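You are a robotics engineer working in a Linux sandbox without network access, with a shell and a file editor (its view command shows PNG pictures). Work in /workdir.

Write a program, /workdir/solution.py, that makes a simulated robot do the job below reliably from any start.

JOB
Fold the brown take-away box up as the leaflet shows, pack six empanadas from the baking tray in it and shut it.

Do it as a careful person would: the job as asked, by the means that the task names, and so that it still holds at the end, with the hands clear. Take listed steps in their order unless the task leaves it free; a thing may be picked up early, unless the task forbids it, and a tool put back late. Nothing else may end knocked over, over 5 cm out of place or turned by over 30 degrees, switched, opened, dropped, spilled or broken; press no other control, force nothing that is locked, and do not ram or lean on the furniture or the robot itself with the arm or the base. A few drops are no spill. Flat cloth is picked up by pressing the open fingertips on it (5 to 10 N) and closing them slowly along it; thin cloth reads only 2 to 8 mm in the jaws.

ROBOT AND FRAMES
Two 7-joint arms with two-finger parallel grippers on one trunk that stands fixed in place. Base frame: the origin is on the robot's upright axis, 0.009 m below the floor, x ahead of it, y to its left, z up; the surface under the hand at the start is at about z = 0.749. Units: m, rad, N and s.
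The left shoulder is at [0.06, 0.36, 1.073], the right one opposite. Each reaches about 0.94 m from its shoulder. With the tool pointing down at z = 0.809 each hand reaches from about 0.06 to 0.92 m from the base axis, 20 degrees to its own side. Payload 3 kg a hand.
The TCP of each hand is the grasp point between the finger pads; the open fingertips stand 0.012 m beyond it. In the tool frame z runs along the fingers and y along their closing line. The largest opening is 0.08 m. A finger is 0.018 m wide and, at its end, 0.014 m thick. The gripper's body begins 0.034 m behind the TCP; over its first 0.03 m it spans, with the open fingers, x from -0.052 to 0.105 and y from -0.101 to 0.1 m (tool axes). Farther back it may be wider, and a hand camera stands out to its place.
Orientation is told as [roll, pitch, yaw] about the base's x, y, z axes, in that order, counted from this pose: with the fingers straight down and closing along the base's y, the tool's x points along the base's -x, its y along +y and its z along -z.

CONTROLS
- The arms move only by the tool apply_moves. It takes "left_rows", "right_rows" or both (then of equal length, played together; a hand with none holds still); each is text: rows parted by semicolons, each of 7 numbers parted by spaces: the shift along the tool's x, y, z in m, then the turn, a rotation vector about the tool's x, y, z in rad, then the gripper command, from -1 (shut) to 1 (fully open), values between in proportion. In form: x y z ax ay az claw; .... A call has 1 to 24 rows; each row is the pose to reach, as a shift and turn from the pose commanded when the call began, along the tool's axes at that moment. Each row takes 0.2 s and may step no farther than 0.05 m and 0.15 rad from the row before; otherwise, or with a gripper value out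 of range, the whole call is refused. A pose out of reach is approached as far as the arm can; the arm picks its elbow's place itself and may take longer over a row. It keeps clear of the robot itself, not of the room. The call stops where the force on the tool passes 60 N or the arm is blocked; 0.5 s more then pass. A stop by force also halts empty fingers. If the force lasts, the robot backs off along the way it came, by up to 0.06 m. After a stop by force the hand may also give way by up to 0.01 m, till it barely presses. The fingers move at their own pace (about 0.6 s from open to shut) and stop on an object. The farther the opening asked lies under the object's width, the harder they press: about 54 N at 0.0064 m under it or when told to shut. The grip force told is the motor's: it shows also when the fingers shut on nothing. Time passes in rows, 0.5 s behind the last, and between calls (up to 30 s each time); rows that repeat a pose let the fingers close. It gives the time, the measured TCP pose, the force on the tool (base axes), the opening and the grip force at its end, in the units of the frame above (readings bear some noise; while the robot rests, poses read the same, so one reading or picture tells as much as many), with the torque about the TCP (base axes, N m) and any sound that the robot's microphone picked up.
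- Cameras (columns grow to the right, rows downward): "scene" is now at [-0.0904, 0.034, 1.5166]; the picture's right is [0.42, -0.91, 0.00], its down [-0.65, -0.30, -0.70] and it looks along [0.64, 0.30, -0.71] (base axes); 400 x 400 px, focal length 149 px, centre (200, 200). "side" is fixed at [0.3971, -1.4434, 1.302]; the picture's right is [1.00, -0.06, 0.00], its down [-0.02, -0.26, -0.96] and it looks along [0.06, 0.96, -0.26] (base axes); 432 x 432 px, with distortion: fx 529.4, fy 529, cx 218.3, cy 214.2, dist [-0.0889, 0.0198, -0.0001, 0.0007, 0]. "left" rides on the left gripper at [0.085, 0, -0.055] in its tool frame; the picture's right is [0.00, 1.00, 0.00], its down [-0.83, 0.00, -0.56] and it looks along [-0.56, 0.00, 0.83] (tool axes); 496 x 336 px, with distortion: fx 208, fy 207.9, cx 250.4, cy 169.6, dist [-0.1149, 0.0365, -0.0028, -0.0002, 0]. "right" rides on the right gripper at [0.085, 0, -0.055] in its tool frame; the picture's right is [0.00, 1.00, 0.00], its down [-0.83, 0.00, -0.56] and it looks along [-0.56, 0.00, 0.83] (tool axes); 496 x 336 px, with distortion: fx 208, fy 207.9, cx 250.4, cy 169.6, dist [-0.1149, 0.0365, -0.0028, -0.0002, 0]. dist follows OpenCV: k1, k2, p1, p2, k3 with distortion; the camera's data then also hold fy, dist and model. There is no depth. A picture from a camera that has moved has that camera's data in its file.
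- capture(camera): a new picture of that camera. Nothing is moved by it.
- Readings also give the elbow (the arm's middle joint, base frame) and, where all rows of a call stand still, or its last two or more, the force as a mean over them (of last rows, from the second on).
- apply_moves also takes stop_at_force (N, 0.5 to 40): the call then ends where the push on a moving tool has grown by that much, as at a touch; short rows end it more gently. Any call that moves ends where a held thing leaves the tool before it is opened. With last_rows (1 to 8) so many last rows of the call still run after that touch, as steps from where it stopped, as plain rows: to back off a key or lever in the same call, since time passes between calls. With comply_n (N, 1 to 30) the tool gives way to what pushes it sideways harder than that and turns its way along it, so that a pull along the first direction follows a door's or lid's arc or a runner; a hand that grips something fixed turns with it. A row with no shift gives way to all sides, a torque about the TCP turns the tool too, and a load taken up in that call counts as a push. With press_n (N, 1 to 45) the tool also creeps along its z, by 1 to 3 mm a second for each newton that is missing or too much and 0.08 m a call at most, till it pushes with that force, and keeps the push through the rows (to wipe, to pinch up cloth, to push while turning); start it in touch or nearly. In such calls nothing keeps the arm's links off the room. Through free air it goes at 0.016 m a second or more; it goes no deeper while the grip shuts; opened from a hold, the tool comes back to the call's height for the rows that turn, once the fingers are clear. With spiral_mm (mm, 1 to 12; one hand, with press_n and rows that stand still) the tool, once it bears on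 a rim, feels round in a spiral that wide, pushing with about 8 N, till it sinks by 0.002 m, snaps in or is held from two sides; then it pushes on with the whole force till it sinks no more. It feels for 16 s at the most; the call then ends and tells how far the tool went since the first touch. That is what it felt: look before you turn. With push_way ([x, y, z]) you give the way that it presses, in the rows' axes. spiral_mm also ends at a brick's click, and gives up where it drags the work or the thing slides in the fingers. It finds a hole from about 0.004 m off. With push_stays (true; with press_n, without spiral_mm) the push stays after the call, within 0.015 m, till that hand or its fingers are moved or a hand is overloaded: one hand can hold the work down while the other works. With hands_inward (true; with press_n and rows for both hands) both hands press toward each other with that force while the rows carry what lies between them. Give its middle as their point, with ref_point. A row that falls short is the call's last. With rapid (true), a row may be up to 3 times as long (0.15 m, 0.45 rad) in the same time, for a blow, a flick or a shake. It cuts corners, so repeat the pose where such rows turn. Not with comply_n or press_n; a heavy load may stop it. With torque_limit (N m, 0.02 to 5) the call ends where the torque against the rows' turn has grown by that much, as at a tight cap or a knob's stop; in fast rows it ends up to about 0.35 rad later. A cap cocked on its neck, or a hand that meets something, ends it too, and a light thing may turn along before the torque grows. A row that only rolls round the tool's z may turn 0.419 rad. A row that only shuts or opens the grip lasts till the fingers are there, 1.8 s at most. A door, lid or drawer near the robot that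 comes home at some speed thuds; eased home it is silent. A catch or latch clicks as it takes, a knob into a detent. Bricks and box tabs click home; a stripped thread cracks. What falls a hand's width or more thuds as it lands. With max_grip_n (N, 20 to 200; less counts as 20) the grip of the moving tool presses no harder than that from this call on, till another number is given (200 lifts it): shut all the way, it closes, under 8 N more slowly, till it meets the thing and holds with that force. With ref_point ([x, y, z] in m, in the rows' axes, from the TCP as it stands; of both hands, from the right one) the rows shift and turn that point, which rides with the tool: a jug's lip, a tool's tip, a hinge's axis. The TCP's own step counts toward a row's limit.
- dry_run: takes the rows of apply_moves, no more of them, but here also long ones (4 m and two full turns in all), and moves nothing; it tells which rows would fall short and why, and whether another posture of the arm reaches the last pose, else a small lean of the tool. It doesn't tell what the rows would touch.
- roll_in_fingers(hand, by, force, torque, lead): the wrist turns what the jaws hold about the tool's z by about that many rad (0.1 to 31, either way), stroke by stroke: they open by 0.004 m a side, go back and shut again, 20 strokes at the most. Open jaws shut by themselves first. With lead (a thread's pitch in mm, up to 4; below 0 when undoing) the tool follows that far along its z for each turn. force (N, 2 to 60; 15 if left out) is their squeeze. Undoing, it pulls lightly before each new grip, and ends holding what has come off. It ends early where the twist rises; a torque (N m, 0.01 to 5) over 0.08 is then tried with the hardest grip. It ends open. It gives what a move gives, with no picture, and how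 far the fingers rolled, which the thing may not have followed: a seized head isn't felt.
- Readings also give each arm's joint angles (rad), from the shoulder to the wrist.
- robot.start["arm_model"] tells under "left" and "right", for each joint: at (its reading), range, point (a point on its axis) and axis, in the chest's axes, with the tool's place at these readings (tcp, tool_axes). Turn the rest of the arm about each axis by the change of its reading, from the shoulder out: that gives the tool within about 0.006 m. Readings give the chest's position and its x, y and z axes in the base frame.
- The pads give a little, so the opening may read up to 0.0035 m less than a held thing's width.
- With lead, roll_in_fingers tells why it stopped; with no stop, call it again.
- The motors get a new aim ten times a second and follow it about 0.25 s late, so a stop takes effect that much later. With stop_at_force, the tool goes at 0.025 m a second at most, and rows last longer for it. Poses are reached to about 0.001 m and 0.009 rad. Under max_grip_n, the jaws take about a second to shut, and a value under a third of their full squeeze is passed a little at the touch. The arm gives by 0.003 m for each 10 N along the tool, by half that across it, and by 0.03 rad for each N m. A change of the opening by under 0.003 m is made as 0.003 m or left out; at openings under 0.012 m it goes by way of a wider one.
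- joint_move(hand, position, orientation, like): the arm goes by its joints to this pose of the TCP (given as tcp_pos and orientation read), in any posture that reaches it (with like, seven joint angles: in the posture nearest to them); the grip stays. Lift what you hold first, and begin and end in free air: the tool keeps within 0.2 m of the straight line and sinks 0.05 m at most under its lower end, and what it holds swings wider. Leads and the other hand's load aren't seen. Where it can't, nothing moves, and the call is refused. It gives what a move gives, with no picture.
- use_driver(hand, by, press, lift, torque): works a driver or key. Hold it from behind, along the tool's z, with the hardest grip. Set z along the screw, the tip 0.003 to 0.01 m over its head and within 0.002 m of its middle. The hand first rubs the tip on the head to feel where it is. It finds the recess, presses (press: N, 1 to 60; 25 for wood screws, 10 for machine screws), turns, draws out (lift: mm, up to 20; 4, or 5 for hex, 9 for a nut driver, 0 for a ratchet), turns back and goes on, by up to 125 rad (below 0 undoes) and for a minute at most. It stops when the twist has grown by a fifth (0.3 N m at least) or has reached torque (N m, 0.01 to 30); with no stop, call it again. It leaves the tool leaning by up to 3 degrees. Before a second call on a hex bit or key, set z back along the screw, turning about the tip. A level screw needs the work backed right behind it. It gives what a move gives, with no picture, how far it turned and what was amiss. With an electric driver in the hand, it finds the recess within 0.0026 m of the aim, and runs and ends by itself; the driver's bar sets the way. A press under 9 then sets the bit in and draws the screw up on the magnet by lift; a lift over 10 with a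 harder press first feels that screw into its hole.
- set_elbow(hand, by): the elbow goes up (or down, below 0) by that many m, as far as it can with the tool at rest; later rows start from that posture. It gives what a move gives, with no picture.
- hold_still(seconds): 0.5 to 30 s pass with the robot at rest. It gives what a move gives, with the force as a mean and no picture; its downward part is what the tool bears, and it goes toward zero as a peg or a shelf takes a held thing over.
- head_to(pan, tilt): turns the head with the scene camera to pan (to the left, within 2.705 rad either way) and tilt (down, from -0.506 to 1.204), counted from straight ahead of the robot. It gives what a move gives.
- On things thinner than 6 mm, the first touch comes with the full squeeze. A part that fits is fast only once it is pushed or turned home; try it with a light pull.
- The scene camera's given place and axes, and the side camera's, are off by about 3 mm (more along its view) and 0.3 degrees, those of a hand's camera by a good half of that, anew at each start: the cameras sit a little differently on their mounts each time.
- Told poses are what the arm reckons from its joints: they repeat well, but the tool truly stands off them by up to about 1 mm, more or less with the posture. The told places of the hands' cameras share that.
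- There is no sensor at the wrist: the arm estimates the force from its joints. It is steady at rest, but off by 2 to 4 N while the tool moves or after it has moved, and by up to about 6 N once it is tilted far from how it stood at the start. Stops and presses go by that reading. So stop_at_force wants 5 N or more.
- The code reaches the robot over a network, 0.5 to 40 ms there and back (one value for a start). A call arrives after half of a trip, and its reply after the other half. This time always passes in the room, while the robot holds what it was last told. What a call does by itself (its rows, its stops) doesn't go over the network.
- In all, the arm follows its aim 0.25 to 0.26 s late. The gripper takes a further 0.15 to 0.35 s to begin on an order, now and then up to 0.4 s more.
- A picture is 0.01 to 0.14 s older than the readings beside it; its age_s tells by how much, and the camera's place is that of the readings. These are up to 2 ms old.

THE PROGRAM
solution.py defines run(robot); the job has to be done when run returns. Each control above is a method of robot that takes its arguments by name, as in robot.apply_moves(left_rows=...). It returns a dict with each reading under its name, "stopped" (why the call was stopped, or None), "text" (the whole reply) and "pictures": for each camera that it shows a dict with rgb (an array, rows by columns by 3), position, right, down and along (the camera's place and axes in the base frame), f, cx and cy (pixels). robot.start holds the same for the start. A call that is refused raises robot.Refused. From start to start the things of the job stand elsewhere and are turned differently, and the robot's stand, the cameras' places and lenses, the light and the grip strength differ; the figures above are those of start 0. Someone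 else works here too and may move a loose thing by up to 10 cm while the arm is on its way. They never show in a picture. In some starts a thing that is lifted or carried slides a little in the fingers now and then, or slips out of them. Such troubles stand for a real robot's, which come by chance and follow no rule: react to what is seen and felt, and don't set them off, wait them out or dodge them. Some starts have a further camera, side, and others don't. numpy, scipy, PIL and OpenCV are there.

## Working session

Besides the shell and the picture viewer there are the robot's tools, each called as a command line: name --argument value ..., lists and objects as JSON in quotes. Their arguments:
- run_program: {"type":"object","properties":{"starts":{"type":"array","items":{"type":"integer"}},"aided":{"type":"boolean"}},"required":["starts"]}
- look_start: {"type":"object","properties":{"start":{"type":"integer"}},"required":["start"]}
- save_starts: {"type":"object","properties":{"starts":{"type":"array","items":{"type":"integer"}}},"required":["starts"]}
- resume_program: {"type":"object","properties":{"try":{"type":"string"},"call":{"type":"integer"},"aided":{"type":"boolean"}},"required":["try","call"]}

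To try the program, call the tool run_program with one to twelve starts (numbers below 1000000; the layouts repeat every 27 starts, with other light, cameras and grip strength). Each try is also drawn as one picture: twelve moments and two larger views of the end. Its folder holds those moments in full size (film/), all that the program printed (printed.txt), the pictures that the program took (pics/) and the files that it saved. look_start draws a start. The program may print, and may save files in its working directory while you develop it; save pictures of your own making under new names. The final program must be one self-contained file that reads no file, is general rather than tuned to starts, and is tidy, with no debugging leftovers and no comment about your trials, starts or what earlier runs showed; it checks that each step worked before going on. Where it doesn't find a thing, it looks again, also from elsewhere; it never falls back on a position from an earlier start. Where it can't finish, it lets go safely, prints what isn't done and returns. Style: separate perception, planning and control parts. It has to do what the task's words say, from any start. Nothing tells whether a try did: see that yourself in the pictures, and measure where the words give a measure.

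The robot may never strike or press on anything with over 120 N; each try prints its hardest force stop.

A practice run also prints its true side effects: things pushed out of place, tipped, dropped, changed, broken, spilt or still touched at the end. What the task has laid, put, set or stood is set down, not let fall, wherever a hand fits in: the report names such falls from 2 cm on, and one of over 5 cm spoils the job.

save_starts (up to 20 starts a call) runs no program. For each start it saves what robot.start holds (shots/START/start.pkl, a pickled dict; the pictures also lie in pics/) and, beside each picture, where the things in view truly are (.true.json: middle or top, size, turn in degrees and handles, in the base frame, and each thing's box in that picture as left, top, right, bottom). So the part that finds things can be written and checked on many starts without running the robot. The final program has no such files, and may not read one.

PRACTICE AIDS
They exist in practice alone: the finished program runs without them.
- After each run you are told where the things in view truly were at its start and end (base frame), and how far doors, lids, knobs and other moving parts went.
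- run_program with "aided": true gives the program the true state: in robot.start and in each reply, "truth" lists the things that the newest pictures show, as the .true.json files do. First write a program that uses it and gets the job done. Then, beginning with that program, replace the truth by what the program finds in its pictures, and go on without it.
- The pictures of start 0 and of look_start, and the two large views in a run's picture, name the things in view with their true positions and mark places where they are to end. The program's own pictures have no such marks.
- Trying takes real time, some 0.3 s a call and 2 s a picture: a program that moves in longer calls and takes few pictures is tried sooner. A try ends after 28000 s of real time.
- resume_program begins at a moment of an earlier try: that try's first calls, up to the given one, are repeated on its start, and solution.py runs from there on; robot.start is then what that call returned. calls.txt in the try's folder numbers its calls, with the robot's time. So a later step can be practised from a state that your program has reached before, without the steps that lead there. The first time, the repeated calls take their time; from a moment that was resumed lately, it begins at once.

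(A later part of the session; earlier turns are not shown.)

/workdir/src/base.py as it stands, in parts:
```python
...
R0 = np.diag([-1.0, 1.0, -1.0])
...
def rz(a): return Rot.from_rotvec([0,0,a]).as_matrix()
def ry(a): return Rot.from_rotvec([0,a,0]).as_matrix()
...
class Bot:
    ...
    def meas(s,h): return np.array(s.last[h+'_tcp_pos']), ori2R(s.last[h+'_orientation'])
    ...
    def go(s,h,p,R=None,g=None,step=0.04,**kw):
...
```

View /workdir/runs/003_start3/film.png

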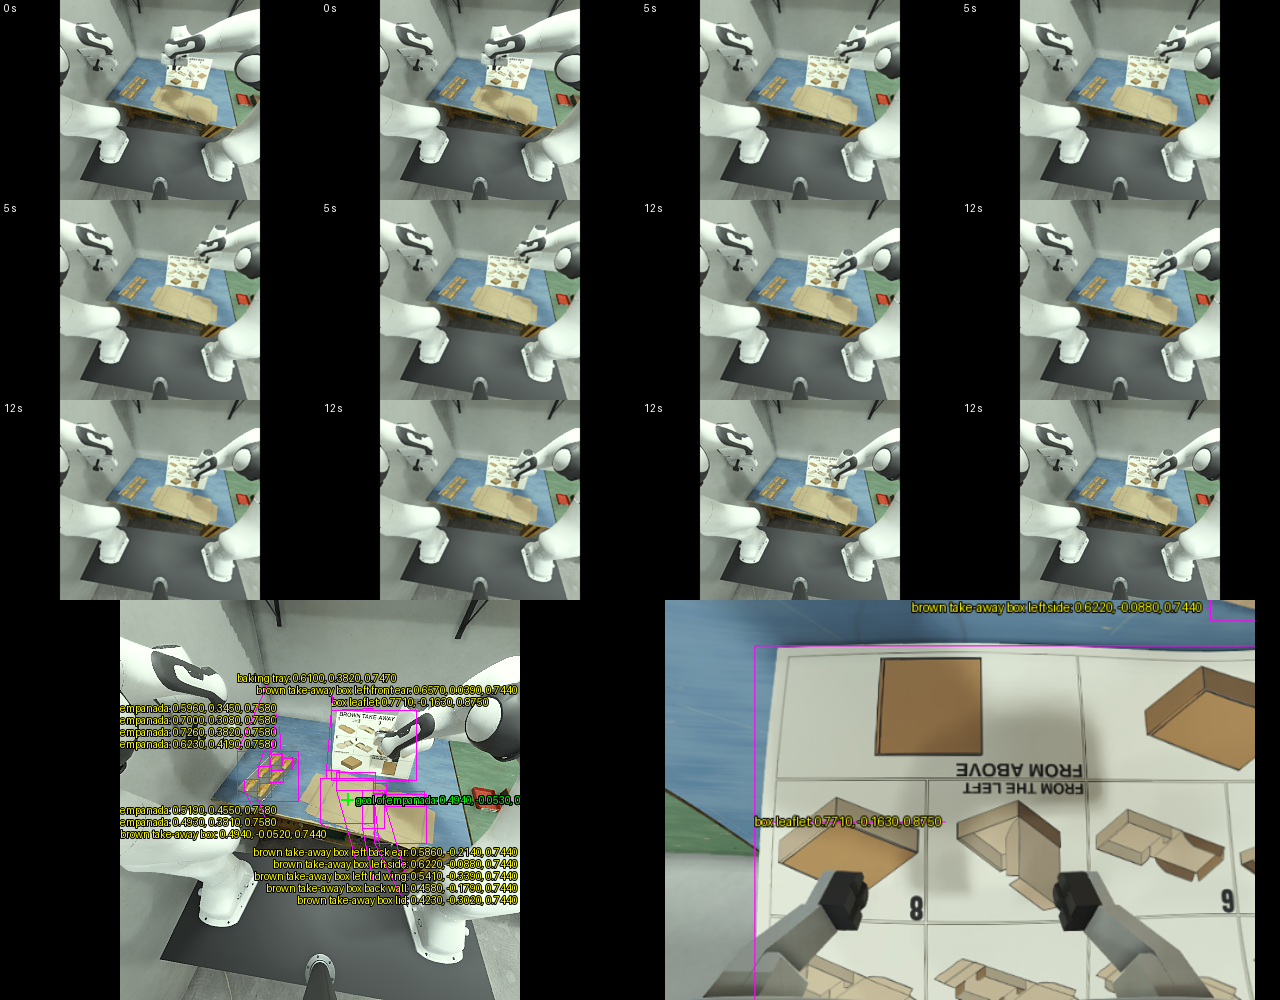

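```bash
cd /workdir; python3 - <<'E'
import pickle,cv2,numpy as np
P=pickle.load(open('runs/003_start3/leaf.pkl','rb'))
ims=[cv2.resize(p['rgb'][::-1,::-1,::-1],None,fx=2,fy=2,interpolation=cv2.INTER_CUBIC) for p in P]
cv2.imwrite('v/a.png',np.vstack([np.hstack([ims[1],ims[3]]),np.hstack([ims[6],ims[4]])]))
cv2.imwrite('v/b.png',np.vstack([np.hstack([ims[0],ims[2]]),np.hstack([ims[5],ims[7]])]))
E
```

```text
(no output)
```

View /workdir/v/a.png

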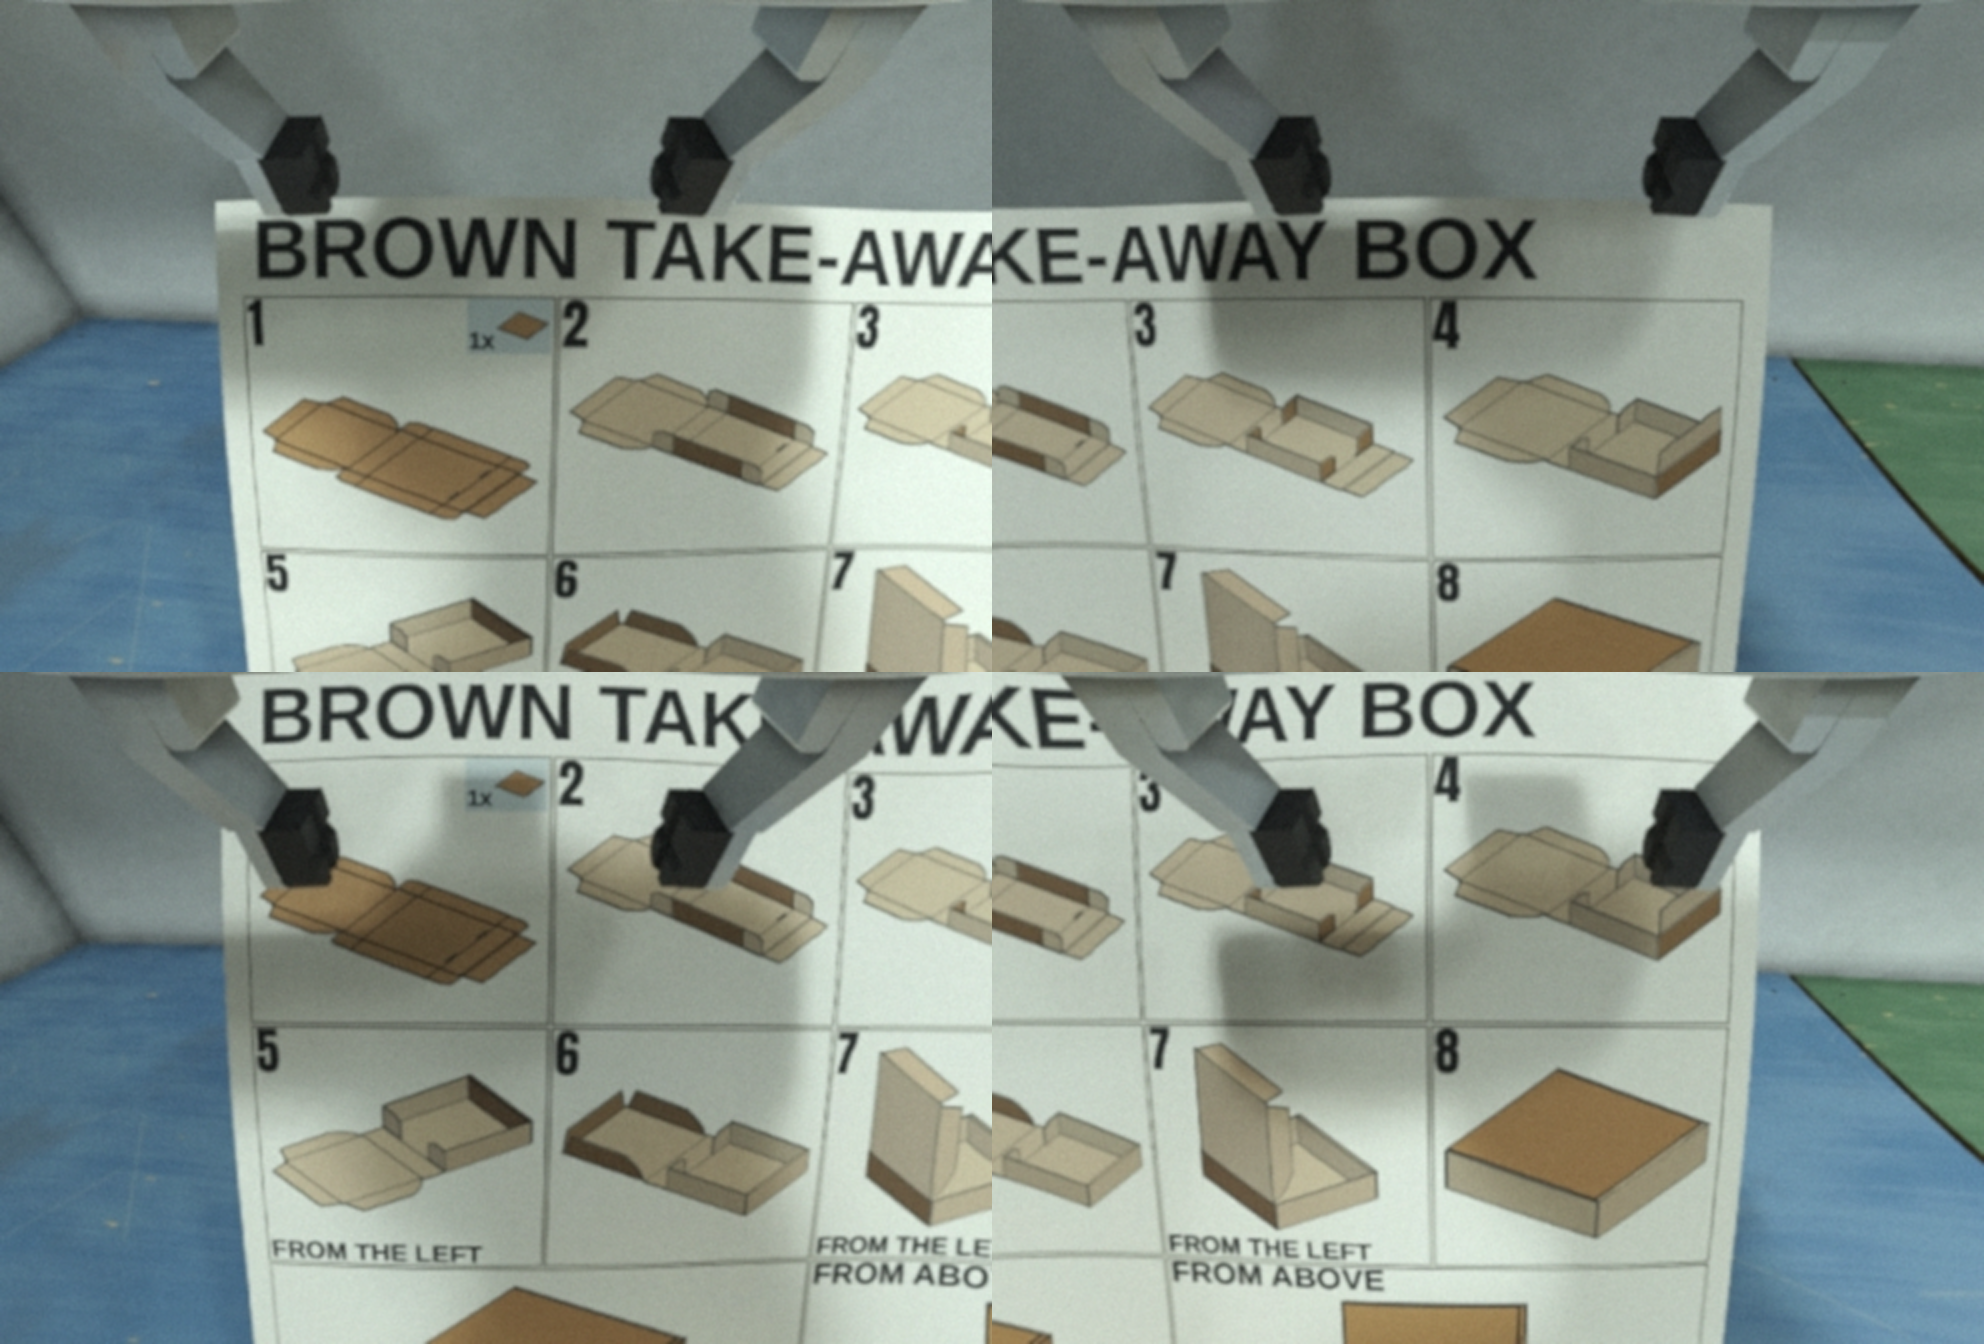

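```bash
cd /workdir; cat >> src/base.py <<'E'
def boxframe(truth):
    b=[t for t in truth if t['name']=='brown take-away box'][0]
    return np.array(b['centre']), rz(np.radians(b['yaw']+180))
def tstr(truth):
    o=[]
    for t in truth:
        if t['name']=='brown take-away box': o.append('box%s y%.0f t%s'%(t['centre'],t['yaw'],t['tilt']))
        if 'now' in t: o.append('%s=%.0f'%(t['name'][20:],t['now']))
    return ' | '.join(o)
E
cat src/base.py > solution.py; cat >> solution.py <<'E'
def run(robot):
    b=Bot(robot); pics=[]
    c,Z=boxframe(robot.start['truth'])
    b.go('left',b.cmd['left'][0]+[-0.05,0.05,0.1])
    R=Z@ry(0.45)@R0
    for x,y,z in [(0,-0.09,0.40),(0,0.12,0.2),(0,-0.08,0.2),(0,-0.3,0.2),(-0.08,0.13,0.14),(-0.08,-0.15,0.14),(-0.08,-0.35,0.14)]:
        cam=c+Z@np.array([x-0.14*z,y,z])
        p=cam-R@np.array([0.085,0,-0.055])
        r=b.go('right',p,R)
        print(r['right_tcp_pos'],p)
        r=robot.capture(camera='right'); pics.append(r['pictures']['right'])
    # look at the right hand with the left camera
    P=np.array([0.5,-0.02,0.95])
    for k,Rr in enumerate([R0,rz(1.5)@R0]):
      for g in (1,-1):
        b.go('right',P,Rr,g); b.go('right',P,Rr,g)
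        Rl=rz(-np.pi/2)@ry(-0.95)@R0
        cam=P+[0,0.24,0.02]
        b.go('left',cam-Rl@np.array([0.085,0,-0.055]),Rl,1)
        r=robot.capture(camera='left'); pics.append(r['pictures']['left']); pics[-1]['other']=b.meas('right')
    pickle.dump(pics,open('pics.pkl','wb'))
E
```

```text
(no output)
```

run_program --starts '[13]' --aided true

```text
start 13: the program ran to its end; ended at 32 s after 31 calls; force stops 0; side effects: none; picture: runs/004_start13/film.png
truly, at the start (base frame, m): brown take-away box middle [0.554, -0.045, 0.75], turned -169.0 degrees; empanada middle [0.682, 0.27, 0.764], turned 123.0 degrees; brown take-away box inside top [0.554, -0.047, 0.751], turned -169.0 degrees; empanada middle [0.628, 0.495, 0.764], turned 129.0 degrees; empanada middle [0.558, 0.446, 0.764], turned 122.0 degrees; empanada middle [0.752, 0.319, 0.764], turned 128.0 degrees; empanada middle [0.62, 0.358, 0.764], turned 127.0 degrees; empanada middle [0.69, 0.407, 0.764], turned 120.0 degrees; brown take-away box front wall middle [0.529, 0.084, 0.75], turned to -0.0 degrees (shut 90.0, open 0.0); brown take-away box right side middle [0.424, -0.07, 0.75], turned to 0.0 degrees (shut 90.0, open 0.0); brown take-away box right front ear middle [0.399, 0.06, 0.75], turned to -0.0 degrees (shut 90.0, open 0.0); brown take-away box wall top middle [0.524, 0.113, 0.75], turned to -0.0 degrees (shut 90.0, open 0.0); brown take-away box inner wall middle [0.518, 0.141, 0.75], turned to -0.0 degrees (shut 90.0, open 0.0); brown take-away box left side middle [0.684, -0.021, 0.75], turned to 0.0 degrees (shut 90.0, open 0.0); brown take-away box back wall middle [0.578, -0.175, 0.75], turned to -0.0 degrees (shut 90.0, open 0.0); brown take-away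 box left front ear middle [0.659, 0.109, 0.75], turned to -0.0 degrees (shut 90.0, open 0.0)
truly, at the end (base frame, m): brown take-away box middle [0.554, -0.045, 0.75], turned -169.0 degrees; empanada middle [0.682, 0.27, 0.764], turned 123.0 degrees; brown take-away box inside top [0.554, -0.047, 0.751], turned -169.0 degrees; empanada middle [0.628, 0.495, 0.764], turned 129.0 degrees; empanada middle [0.558, 0.446, 0.764], turned 122.0 degrees; empanada middle [0.752, 0.319, 0.764], turned 128.0 degrees; empanada middle [0.62, 0.358, 0.764], turned 127.0 degrees; empanada middle [0.69, 0.407, 0.764], turned 120.0 degrees; brown take-away box right side middle [0.424, -0.07, 0.75], turned to 0.0 degrees (shut 90.0, open 0.0); brown take-away box front wall middle [0.529, 0.084, 0.75], turned to -0.0 degrees (shut 90.0, open 0.0); brown take-away box right front ear middle [0.399, 0.06, 0.75], turned to -0.0 degrees (shut 90.0, open 0.0); brown take-away box wall top middle [0.524, 0.113, 0.75], turned to -0.0 degrees (shut 90.0, open 0.0); brown take-away box inner wall middle [0.518, 0.141, 0.75], turned to -0.0 degrees (shut 90.0, open 0.0); brown take-away box back wall middle [0.578, -0.175, 0.75], turned to -0.0 degrees (shut 90.0, open 0.0); brown take-away box left side middle [0.684, -0.021, 0.75], turned to 0.0 degrees (shut 90.0, open 0.0); brown take-away box right back ear middle [0.448, -0.199, 0.75], turned to 0.0 degrees (shut 90.0, open 0.0)
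truly, parts that move: brown take-away box front wall turns from 90 (shut) to 0 (open) degrees: -0 at the start, -0 to -0 on the way, -0 at the end; brown take-away box right side turns from 90 (shut) to 0 (open) degrees: 0 at the start, 0 to 0 on the way, 0 at the end; brown take-away box right front ear turns from 90 (shut) to 0 (open) degrees: -0 at the start, -0 to -0 on the way, -0 at the end; brown take-away box wall top turns from 90 (shut) to 0 (open) degrees: -0 at the start, -0 to -0 on the way, -0 at the end; brown take-away box inner wall turns from 90 (shut) to 0 (open) degrees: -0 at the start, -0 to -0 on the way, -0 at the end; brown take-away box left side turns from 90 (shut) to 0 (open) degrees: 0 at the start, 0 to 0 on the way, 0 at the end; brown take-away box back wall turns from 90 (shut) to 0 (open) degrees: -0 at the start, -0 to -0 on the way, -0 at the end; brown take-away box left front ear turns from 90 (shut) to 0 (open) degrees: -0 at the start, -0 to -0 on the way, -0 at the end
[0.5676, -0.1342, 1.0633] [ 0.5678499  -0.13399235  1.06350334]
[0.5554, 0.078, 0.8636] [0.55526557 0.07749201 0.86350334]
[0.5935, -0.119, 0.8635] [ 0.59342737 -0.11883343  0.86350334]
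[0.6361, -0.335, 0.8633] [ 0.63540535 -0.33479141  0.86350334]
[0.4833, 0.0734, 0.8041] [0.48307298 0.07364635 0.80350334]
[0.536, -0.2018, 0.8039] [ 0.5364995  -0.20120926  0.80350334]
[0.5743, -0.3979, 0.8034] [ 0.5746613  -0.39753469  0.80350334]
```

```bash
cd /workdir; cat > src/cam.py <<'E'
def cam_axes(p): return np.array([p['right'],p['down'],p['along']],float)
def project(p,X):
    X=np.asarray(X,float); q=(X-np.asarray(p['position']))@cam_axes(p).T
    z=np.maximum(q[...,2],1e-6); x=q[...,0]/z; y=q[...,1]/z
    k1,k2,p1,p2,k3=p.get('dist',np.zeros(5))
    r2=x*x+y*y; d=1+r2*(k1+r2*(k2+r2*k3))
    u=x*d+2*p1*x*y+p2*(r2+2*x*x); v=y*d+p1*(r2+2*y*y)+2*p2*x*y
    return np.stack([u*p['f']+p['cx'],v*p.get('fy',p['f'])+p['cy']],-1)
E
cat > tools/c.py <<'E'
import sys; sys.path.insert(0,'/workdir/src')
exec(open('/workdir/src/base.py').read()); exec(open('/workdir/src/cam.py').read())
np.set_printoptions(precision=4,suppress=True,linewidth=200)
E
python3 - <<'E'
exec(open('tools/c.py').read())
P=pickle.load(open('runs/004_start13/pics.pkl','rb'))
c=np.array([0.554,-0.0455,0.7513]); Z=rz(np.radians(10.7))
s=0.0004
xs=np.arange(-0.2,0.2,s); ys=np.arange(0.25,-0.45,-s)
Y,X=np.meshgrid(ys,xs[::-1])
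W=np.stack([X,Y,0*X],-1)@Z.T+c
out=np.zeros(X.shape+(3,)); wt=np.zeros(X.shape)
for p in P[:7]:
    uv=project(p,W).astype(np.float32)-0.5
    im=cv2.remap(p['rgb'],uv[...,0],uv[...,1],cv2.INTER_CUBIC)
    ok=(uv[...,0]>10)&(uv[...,0]<485)&(uv[...,1]>5)&(uv[...,1]<215)
    w=ok/np.linalg.norm(W-p['position'],axis=-1)**30
    out+=im*w[...,None]; wt+=w
out=(out/np.maximum(wt,1e-9)[...,None]).astype(np.uint8)[:,:,::-1].copy()
for x in np.arange(-0.2,0.2,0.05):
    r=int((xs[-1]-x)/s); cv2.line(out,(0,r),(15,r),(0,0,255),1); cv2.putText(out,'%.2f'%x,(18,r),0,0.5,(0,0,255))
for y in np.arange(-0.45,0.25,0.05):
    r=int((ys[0]-y)/s); cv2.line(out,(r,0),(r,15),(0,0,255),1); cv2.putText(out,'%.2f'%y,(r,28),0,0.5,(0,0,255))
cv2.imwrite('v/a.png',out)
ims=[cv2.resize(p['rgb'][::-1,::-1,::-1],None,fx=2,fy=2,interpolation=cv2.INTER_CUBIC) for p in P[7:]]
cv2.imwrite('v/b.png',np.vstack([np.hstack(ims[:2]),np.hstack(ims[2:])]))
E
```

```text
(no output)
```

View /workdir/v/a.png

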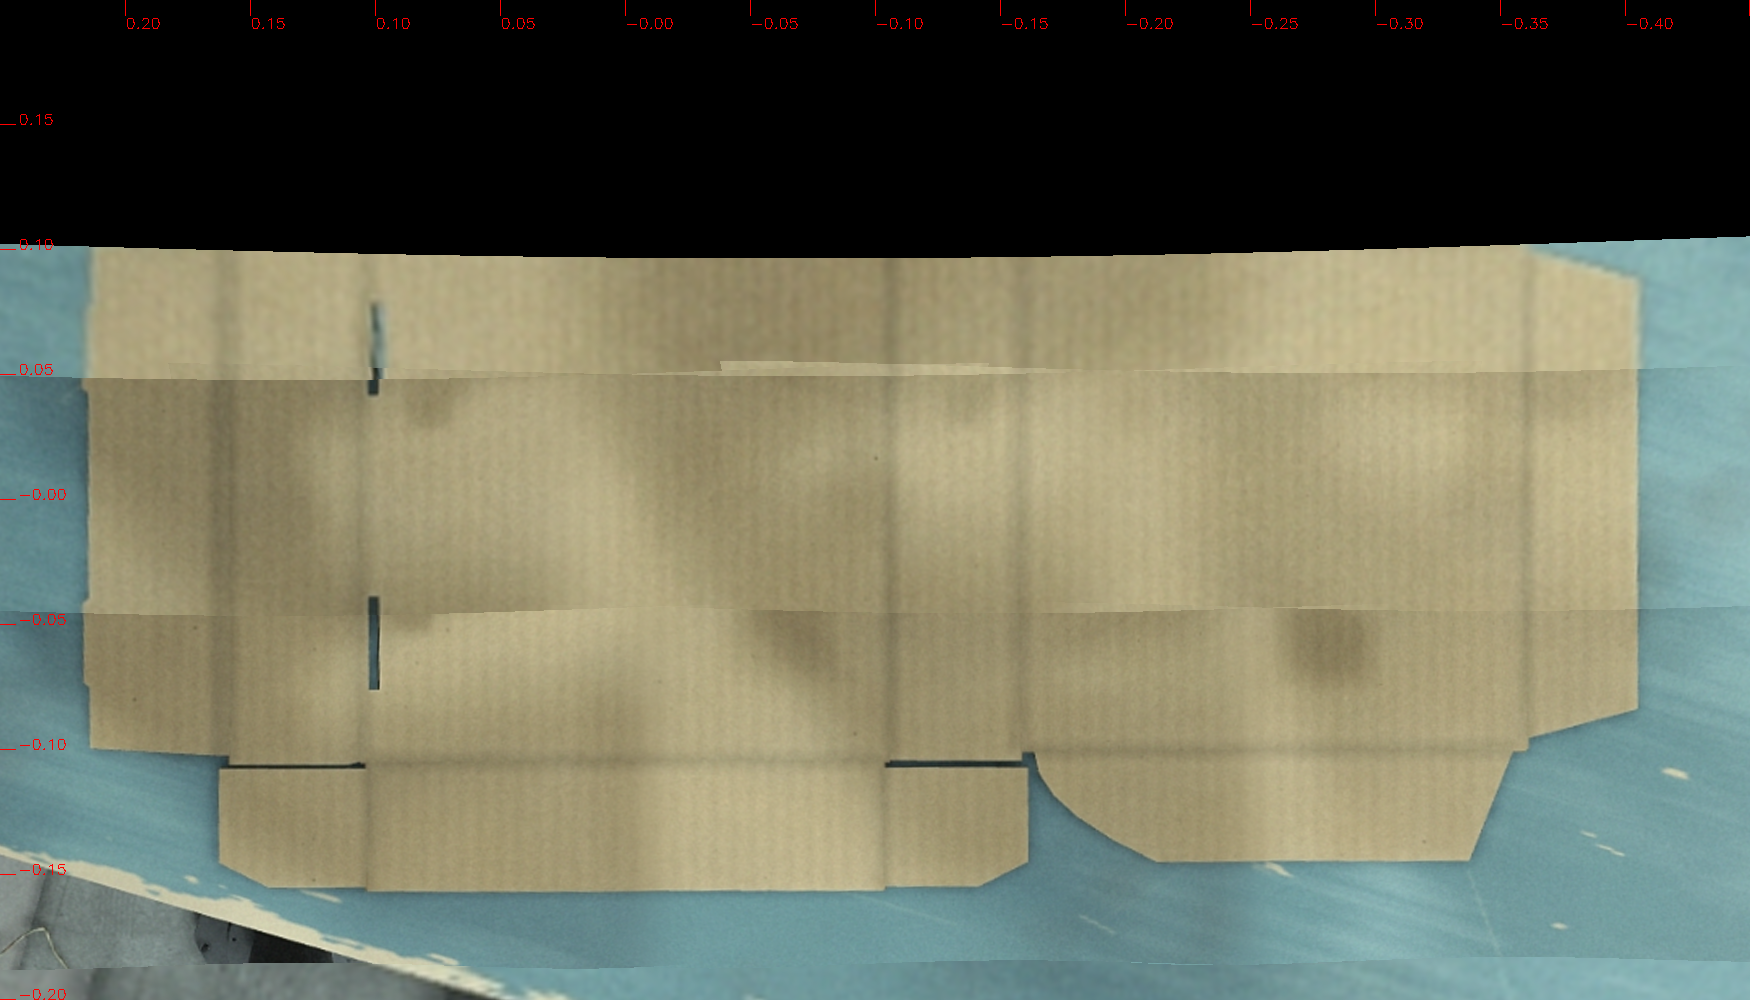

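View /workdir/v/b.png

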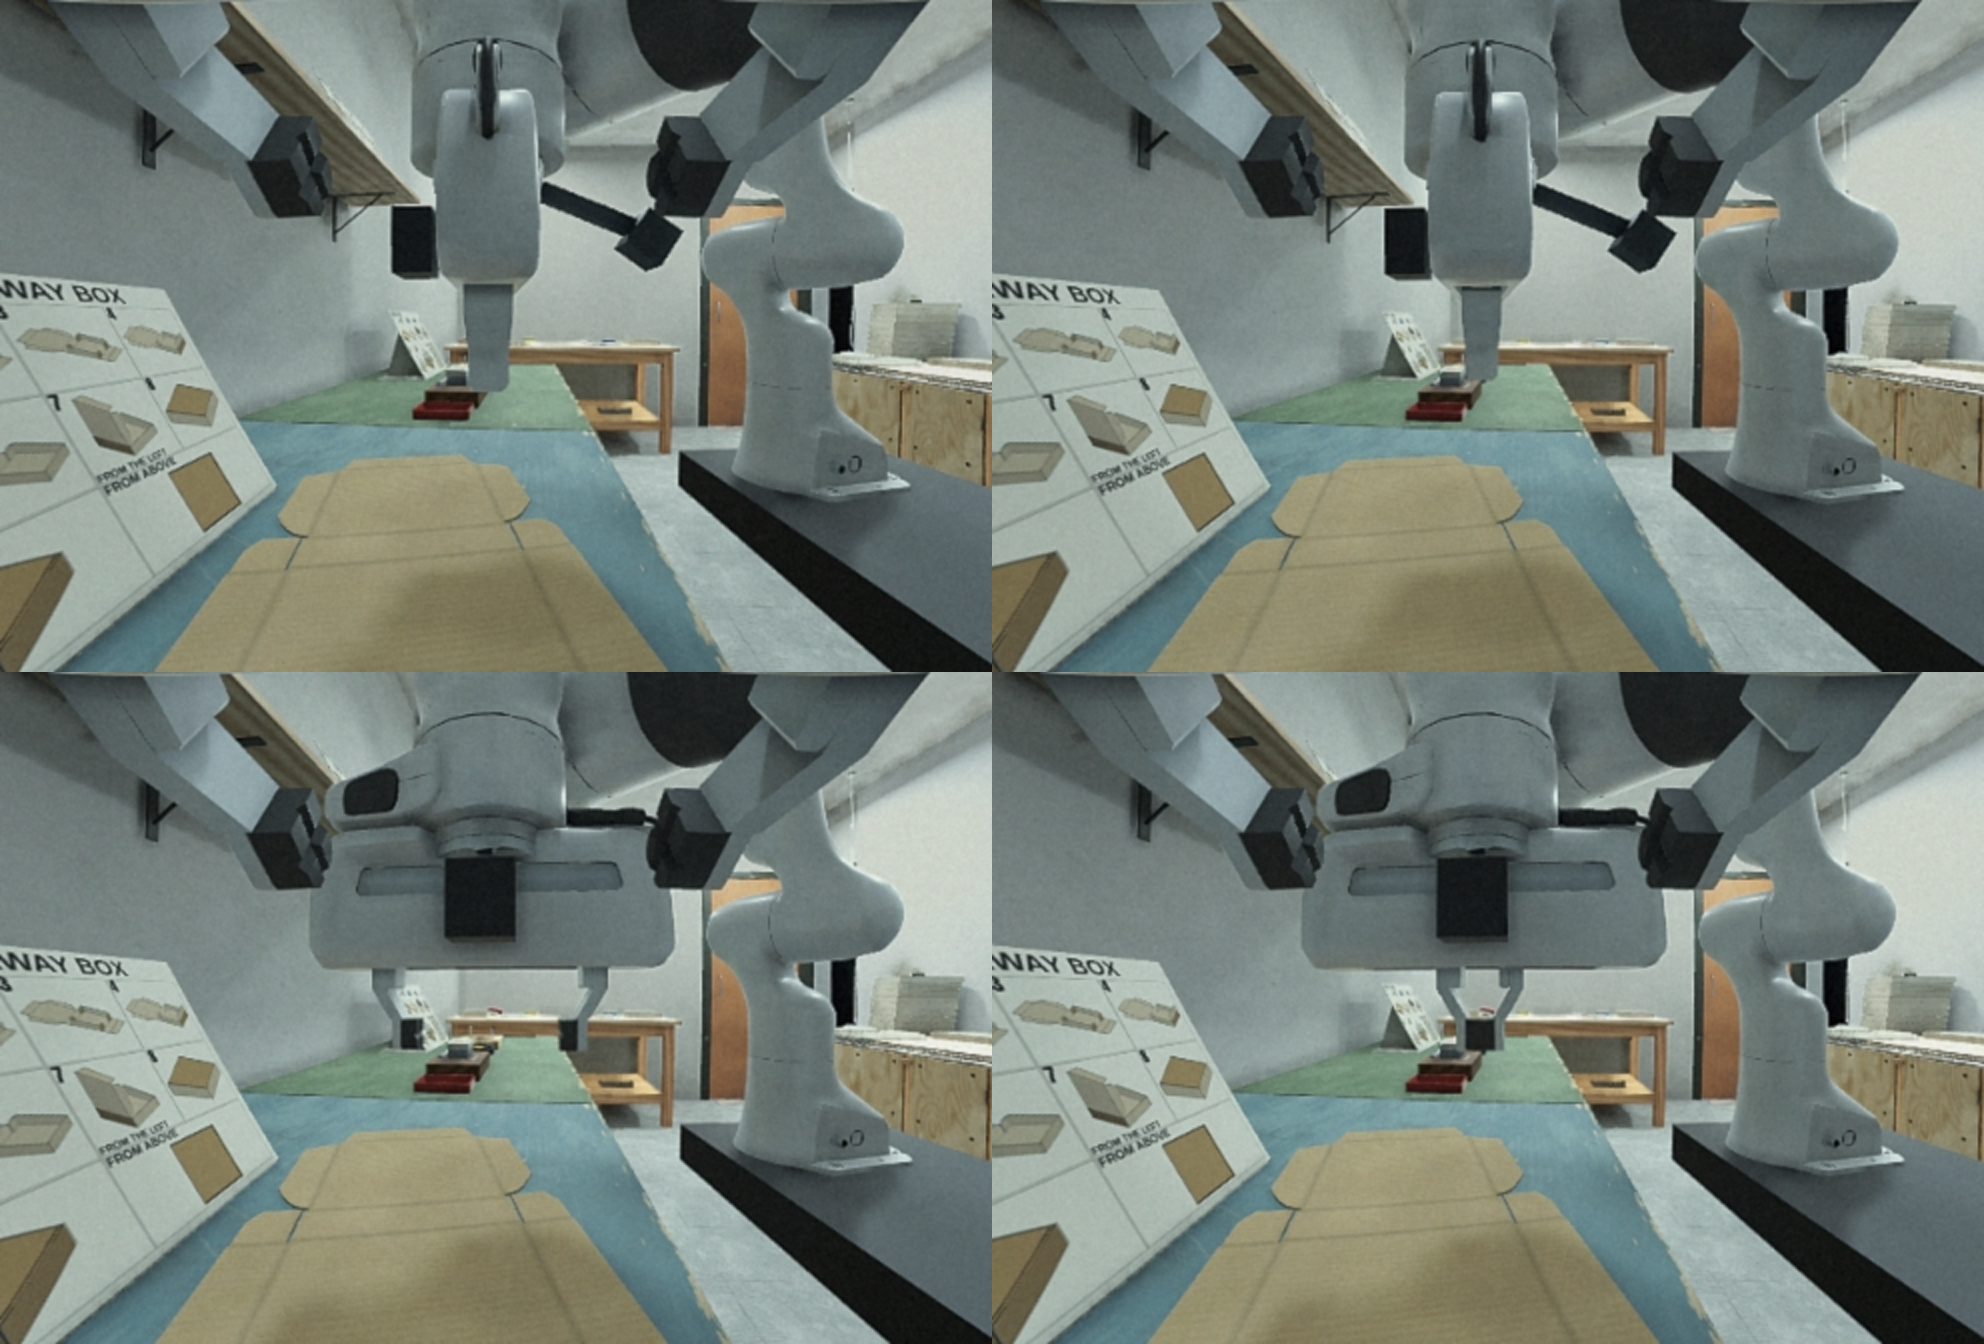

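```bash
cd /workdir; cat > src/base.py <<'E'
import numpy as np, cv2, pickle, time
from scipy.spatial.transform import Rotation as Rot, Slerp
np.set_printoptions(precision=4,suppress=True,linewidth=200)
R0 = np.diag([-1.0, 1.0, -1.0])
D=np.pi/180
def ori2R(o): return Rot.from_euler('xyz', o).as_matrix() @ R0
def R2ori(R): return Rot.from_matrix(R @ R0).as_euler('xyz')
def rz(a): return Rot.from_rotvec([0,0,a]).as_matrix()
def ry(a): return Rot.from_rotvec([0,a,0]).as_matrix()
def rx(a): return Rot.from_rotvec([a,0,0]).as_matrix()
def V(*a): return np.array(a,float)
class Bot:
    """poses are in a work frame (c, Z); widths in m"""
    def __init__(s, robot):
        s.r=robot; s.last=robot.start; s.cmd={}; s.w={}; s.c=np.zeros(3); s.Z=np.eye(3); s.n=0; s.pics=[]; s.ang={}
        for h in ('left','right'):
            s.sync(h); s.w[h]=min(0.08,max(0,s.last[h+'_width']))
    def measb(s,h): return np.array(s.last[h+'_tcp_pos']), ori2R(s.last[h+'_orientation'])
    def loc(s,pr): return s.Z.T@(pr[0]-s.c), s.Z.T@pr[1]
    def meas(s,h): return s.loc(s.measb(h))
    def at(s,h): return s.loc(s.cmd[h])
    def F(s,h): return s.Z.T@np.array(s.last[h+'_wrist_force'])
    def sync(s,h): s.cmd[h]=s.measb(h)
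    def play(s,step=0.04,rstep=0.14,opts={},**paths):
        n=len(next(iter(paths.values()))); seq={h:[] for h in paths}
        cur={h:(*s.cmd[h],s.w[h]) for h in paths}
        for i in range(n):
            nxt={}; m=1
            for h,P in paths.items():
                p,R,w=(list(P[i])+[None,None])[:3]
                p=cur[h][0] if p is None else s.c+s.Z@np.array(p,float); R=cur[h][1] if R is None else s.Z@R; w=cur[h][2] if w is None else w
                rv=Rot.from_matrix(cur[h][1].T@R).as_rotvec(); nxt[h]=(p,R,w,rv)
                m=max(m,int(np.ceil(max(np.linalg.norm(p-cur[h][0])/step,np.linalg.norm(rv)/rstep))))
            for h in paths:
                p,R,w,rv=nxt[h]; p0,Ra,w0=cur[h]
                seq[h]+=[(p0+(p-p0)*k/m,Ra@Rot.from_rotvec(rv*k/m).as_matrix(),w) for k in range(1,m+1)]
                cur[h]=(p,R,w)
        N=len(next(iter(seq.values())))
        for i in range(0,N,24):
            kw={}
            for h in paths:
                a,A=s.cmd[h]
                kw[h+'_rows']=';'.join(' '.join('%.5f'%v for v in [*(A.T@(q-a)),*Rot.from_matrix(A.T@Q).as_rotvec(),np.clip(w/0.04-1,-1,1)]) for q,Q,w in seq[h][i:i+24])
            s.last=s.r.apply_moves(**kw,**opts); s.n+=1
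            for h in paths:
                q,Q,w=seq[h][i:i+24][-1]; s.cmd[h]=(q,Q); s.w[h]=w
            extra=[l for l in s.last['text'].split('\n') if not l.startswith(('time','left','right','chest','head'))]
            if extra: print('   #%d'%s.n,' / '.join(extra)[:250])
            if s.last['stopped'] or 'press_n' in opts:
                for h in paths: s.sync(h)
            if s.last['stopped']: break
        return s.last
    def go(s,h,p,R=None,w=None,step=0.04,**opts):
        return s.play(step=step,opts=opts,**{h:[(p,R,w)]})
    def snap(s,*cams):
        for c in cams:
            r=s.r.capture(camera=c); s.n+=1; s.pics.append(r['pictures'][c])
            if 'truth' in r: s.last['truth']=r['truth']
    def log(s,tag,*hs):
        o='#%d %s '%(s.n,tag)
        for h in hs: o+='%s p%s e%s F%s w%.1f '%(h[0],np.round(s.meas(h)[0]*1e3,1),np.round((s.meas(h)[0]-s.at(h)[0])*1e3,1),np.round(s.F(h),1),s.last[h+'_width']*1e3)
        print(o+s.tstr())
    def tstr(s):
        o=[]
        for t in s.last.get('truth',[]):
            if t['name']=='brown take-away box':
                v='box%s y%.0f t%s'%(np.round(s.Z.T@(np.array(t['centre'])-s.c)*1e3).astype(int),t['yaw'],t['tilt'])
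                if s.ang.get('box')!=v: o.append(v)
                s.ang['box']=v
            if 'now' in t:
                n=''.join(x[0] for x in t['name'][20:].split()).upper()
                if abs(s.ang.get(n,0)-t['now'])>0.5: o.append('%s=%.0f'%(n,t['now']))
                s.ang[n]=t['now']
        return ' '.join(o)
def boxframe(truth):
    b=[t for t in truth if t['name']=='brown take-away box'][0]
    return np.array(b['centre']), rz(np.radians(b['yaw']+180))
TIP=V(0,0,0.012)
def tip(p,R,off=TIP): return np.array(p,float)-R@off
E
cat src/base.py > solution.py; cat >> solution.py <<'E'
def run(robot):
    b=Bot(robot)
    b.c=V(0.554,-0.0455,0.7487); b.Z=rz(10.7*D)
    RL=rx(25*D)@R0
    H=V(0.02,0.07,0.0025)
    b.play(left=[(tip(H+[0,0,0.15],RL),RL,0),(tip(H+[0,0,0.02],RL),RL,0)],right=[(V(-0.17,-0.09,0.15),R0,0),(V(-0.18,-0.06,0.03),R0,0)])
    b.log('over','left','right')
    b.go('left',tip(H-[0,0,0.005],RL),stop_at_force=8); b.log('touch','left')
    b.go('left',b.at('left')[0]-[0,0,0.003]); b.log('press','left')
    b.go('right',V(-0.18,-0.06,0.005),stop_at_force=6); b.log('table','right')
    z=b.meas('right')[0][2]
    b.go('right',V(-0.18,-0.06,z+0.001)); b.log('up','right')
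    b.go('right',V(-0.18,-0.06,z+0.0005)); b.log('up','right')
    for x in np.arange(-0.170,-0.1645,0.001):
        b.go('right',V(x,-0.06,z+0.0005)); b.log('in','right')
    b.snap('right')
    r=0.052-0.002
    for a in (5,10,20,30,45,60):
        b.go('right',V(-0.106-0.009-r*np.cos(a*D),-0.06,z+0.0005+r*np.sin(a*D)),step=0.003); b.log('arc%d'%a,'right')
    b.snap('right','side')
    b.go('right',b.at('right')[0]+[-0.05,0,0]); b.log('back','right')
    b.snap('right')
E
```

```text
(no output)
```

run_program --starts '[13]' --aided true

```text
start 13: the program ran to its end; ended at 21 s after 23 calls; force stops 1, the hardest at 60 N; side effects: order box is still touched; picture: runs/005_start13/film.png
truly, at the start (base frame, m): brown take-away box middle [0.554, -0.045, 0.75], turned -169.0 degrees; empanada middle [0.682, 0.27, 0.764], turned 123.0 degrees; brown take-away box inside top [0.554, -0.047, 0.751], turned -169.0 degrees; empanada middle [0.628, 0.495, 0.764], turned 129.0 degrees; empanada middle [0.558, 0.446, 0.764], turned 122.0 degrees; empanada middle [0.752, 0.319, 0.764], turned 128.0 degrees; empanada middle [0.62, 0.358, 0.764], turned 127.0 degrees; empanada middle [0.69, 0.407, 0.764], turned 120.0 degrees; brown take-away box front wall middle [0.529, 0.084, 0.75], turned to -0.0 degrees (shut 90.0, open 0.0); brown take-away box right side middle [0.424, -0.07, 0.75], turned to 0.0 degrees (shut 90.0, open 0.0); brown take-away box right front ear middle [0.399, 0.06, 0.75], turned to -0.0 degrees (shut 90.0, open 0.0); brown take-away box wall top middle [0.524, 0.113, 0.75], turned to -0.0 degrees (shut 90.0, open 0.0); brown take-away box inner wall middle [0.518, 0.141, 0.75], turned to -0.0 degrees (shut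 90.0, open 0.0); brown take-away box left side middle [0.684, -0.021, 0.75], turned to 0.0 degrees (shut 90.0, open 0.0); brown take-away box back wall middle [0.578, -0.175, 0.75], turned to -0.0 degrees (shut 90.0, open 0.0); brown take-away box left front ear middle [0.659, 0.109, 0.75], turned to -0.0 degrees (shut 90.0, open 0.0)
truly, at the end (base frame, m): brown take-away box middle [0.557, -0.046, 0.75], turned -169.0 degrees; empanada middle [0.682, 0.27, 0.764], turned 123.0 degrees; brown take-away box inside top [0.557, -0.047, 0.751], turned -169.0 degrees; empanada middle [0.628, 0.495, 0.764], turned 129.0 degrees; empanada middle [0.558, 0.446, 0.764], turned 122.0 degrees; empanada middle [0.752, 0.319, 0.764], turned 128.0 degrees; empanada middle [0.62, 0.358, 0.764], turned 127.0 degrees; empanada middle [0.69, 0.407, 0.764], turned 120.0 degrees; brown take-away box front wall middle [0.531, 0.084, 0.75], turned to 0.0 degrees (shut 90.0, open 0.0); brown take-away box wall top middle [0.526, 0.112, 0.75], turned to -0.0 degrees (shut 90.0, open 0.0); brown take-away box right side middle [0.427, -0.071, 0.75], turned to 1.3 degrees (shut 90.0, open 0.0); brown take-away box right back ear middle [0.452, -0.2, 0.75], turned to 0.0 degrees (shut 90.0, open 0.0); brown take-away box inner wall middle [0.52, 0.14, 0.75], turned to -0.0 degrees (shut 90.0, open 0.0); brown take-away box left side middle [0.687, -0.02, 0.75], turned to 0.0 degrees (shut 90.0, open 0.0); brown take-away box left front ear middle [0.661, 0.109, 0.75], turned to 0.0 degrees (shut 90.0, open 0.0); brown take-away box right front ear middle [0.401, 0.058, 0.75], turned to 0.0 degrees (shut 90.0, open 0.0)
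truly, parts that move: brown take-away box front wall turns from 90 (shut) to 0 (open) degrees: -0 at the start, -0 to -0 on the way, 0 at the end; brown take-away box right side turns from 90 (shut) to 0 (open) degrees: 0 at the start, 0 to 1.4 on the way, 1.3 at the end; brown take-away box right front ear turns from 90 (shut) to 0 (open) degrees: -0 at the start, -0 to -0 on the way, 0 at the end; brown take-away box wall top turns from 90 (shut) to 0 (open) degrees: -0 at the start, -0 to -0 on the way, -0 at the end; brown take-away box inner wall turns from 90 (shut) to 0 (open) degrees: -0 at the start, -0 to -0 on the way, -0 at the end; brown take-away box left side turns from 90 (shut) to 0 (open) degrees: 0 at the start, 0 to 0 on the way, 0 at the end; brown take-away box back wall turns from 90 (shut) to 0 (open) degrees: -0 at the start, -0 to -0 on the way, -0 at the end; brown take-away box left front ear turns from 90 (shut) to 0 (open) degrees: -0 at the start, -0 to -0 on the way, 0 at the end
.4] e[-0.6  0.1  0.4] F[ 0.6 -0.6 -1.1] w0.0 box[0 0 1] y-169 t0
   #2 stopped in row 1 (left hand): the force on the tool changed by as much as was asked; the commanded pose now lies on the row's line, as far along as the tool got
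#2 touch l p[19.8 65.  19. ] e[0. 0. 0.] F[ 0.9 -0.7 -0.2] w0.0 
#3 press l p[19.9 64.8 18.6] e[ 0.1 -0.1  2.6] F[-0.1  1.1  4.9] w0.0 
   #4 stops so far: 1, the hardest at 60 N / stopped in row 1 (right hand): the force on the tool passed its limit at 60 N (the readings are from after the stop); the commanded pose is now the measured one
#4 table r p[-181.1  -60.5   12.1] e[0. 0. 0.] F[ 1.2 -2.5  3.1] w9.6 
   #5 stops so far: 1, the hardest at 60 N
#5 up r p[-180.3  -60.2   13.2] e[-0.3 -0.2  0.1] F[ 0.9 -0.1 -0.1] w0.0 
   #6 stops so far: 1, the hardest at 60 N
#6 up r p[-180.3  -60.3   13.3] e[-0.3 -0.3  0.7] F[ 0.9 -0.2  0. ] w0.0 
   #7 stops so far: 1, the hardest at 60 N
#7 in r p[-169.5  -60.5   12.7] e[ 0.5 -0.5  0.1] F[ 0.4  0.8 -0.2] w0.0 
   #8 stops so far: 1, the hardest at 60 N
#8 in r p[-169.   -60.1   12.6] e[ 0.  -0.1 -0. ] F[0.7 1.2 0.4] w0.0 box[ 1 -1  1] y-169 t0
   #9 stops so far: 1, the hardest at 60 N
#9 in r p[-168.1  -59.9   12.7] e[-0.1  0.1  0.1] F[0.3 1.5 0. ] w0.0 
   #10 stops so far: 1, the hardest at 60 N
#10 in r p[-167.1  -60.2   12.8] e[-0.1 -0.2  0.2] F[0.1 0.8 0.3] w0.0 
   #11 stops so far: 1, the hardest at 60 N
#11 in r p[-166.2  -60.1   12.8] e[-0.2 -0.1  0.2] F[-0.8  0.4  0.5] w0.0 
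   #12 stops so far: 1, the hardest at 60 N
#12 in r p[-165.6  -60.2   12.7] e[-0.6 -0.2  0.1] F[-1.4 -0.1  0.4] w0.0 box[ 2 -1  1] y-169 t0
   #14 stops so far: 1, the hardest at 60 N
#14 arc5 r p[-164.5  -59.4   16.8] e[ 0.3  0.6 -0.2] F[ 0.2  0.6 -1.4] w0.0 RS=1
   #15 stops so far: 1, the hardest at 60 N
#15 arc10 r p[-163.9  -59.5   21.1] e[ 0.3  0.5 -0.2] F[ 0.3  0.4 -1.3] w0.0 
   #16 stops so far: 1, the hardest at 60 N
#16 arc20 r p[-161.9  -59.5   29.3] e[ 0.1  0.5 -0.4] F[ 0.1  0.1 -2. ] w0.0 box[ 3 -1  1] y-169 t0
   #17 stops so far: 1, the hardest at 60 N
#17 arc30 r p[-158.1  -59.5   37.3] e[ 0.2  0.5 -0.3] F[ 0.2 -0.5 -1.7] w0.0 
   #18 stops so far: 1, the hardest at 60 N
#18 arc45 r p[-149.8  -60.    48.3] e[ 0.6 -0.   0.3] F[ 1.3 -0.3 -1.3] w0.0 
   #19 stops so far: 1, the hardest at 60 N
#19 arc60 r p[-140.   -60.1   55.3] e[ 0.  -0.1 -0.6] F[-0.7 -0.4 -0.6] w0.0 
   #22 stops so far: 1, the hardest at 60 N
#22 back r p[-189.7  -60.1   55.8] e[ 0.3 -0.1 -0.1] F[ 2.2 -0.2 -1.2] w0.0
```

```bash
cd /workdir; python3 - <<'E'
s=open('src/base.py').read()
s=s.replace("""'chest','head'))]
            if extra: print('   #%d'%s.n,' / '.join(extra)[:250])""","""'chest','head','stops so'))]
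            if extra: print('   #%d'%s.n,' / '.join(extra).replace('the force on the tool changed by as much as was asked; the commanded pose now lies on the row','touch')[:110])""")
open('src/base.py','w').write(s)
E
cat src/base.py > solution.py; cat >> solution.py <<'E'
def run(robot):
    b=Bot(robot)
    b.c=V(0.554,-0.0455,0.7487); b.Z=rz(10.7*D)
    RL=rx(25*D)@R0
    H=V(0.02,0.07,0.0025)
    b.play(left=[(tip(H+[0,0,0.15],RL),RL,0),(tip(H+[0,0,0.02],RL),RL,0)],right=[(V(-0.17,-0.09,0.15),R0,0),(V(-0.18,-0.06,0.03),R0,0)])
    b.go('left',tip(H-[0,0,0.005],RL),stop_at_force=8,step=0.002); b.log('touch','left')
    for k in range(3):
        b.go('left',b.at('left')[0]-[0,0,0.003]); b.log('press','left')
    b.go('right',V(-0.18,-0.06,0.016)); b.log('table','right')
    for z in (0.014,0.013,0.012,0.011,0.010):
        b.go('right',V(-0.18,-0.06,z)); b.log('table','right')
    z=0.0118
    b.go('right',V(-0.18,-0.06,z+0.0005)); b.log('up','right')
    for x in np.arange(-0.170,-0.1625,0.001):
        b.go('right',V(x,-0.06,z+0.0005)); b.log('in','right')
    b.snap('right')
    r=0.052-0.004
    for a in (1,2,3,5,10,20,30,45,60):
        b.go('right',V(-0.106-0.009-r*np.cos(a*D),-0.06,z+0.0005+r*np.sin(a*D)),step=0.003); b.log('arc%d'%a,'right')
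    b.snap('right','side')
    b.go('right',b.at('right')[0]+[-0.05,0,0]); b.log('back','right','left')
    b.snap('right')
E
```

```text
(no output)
```

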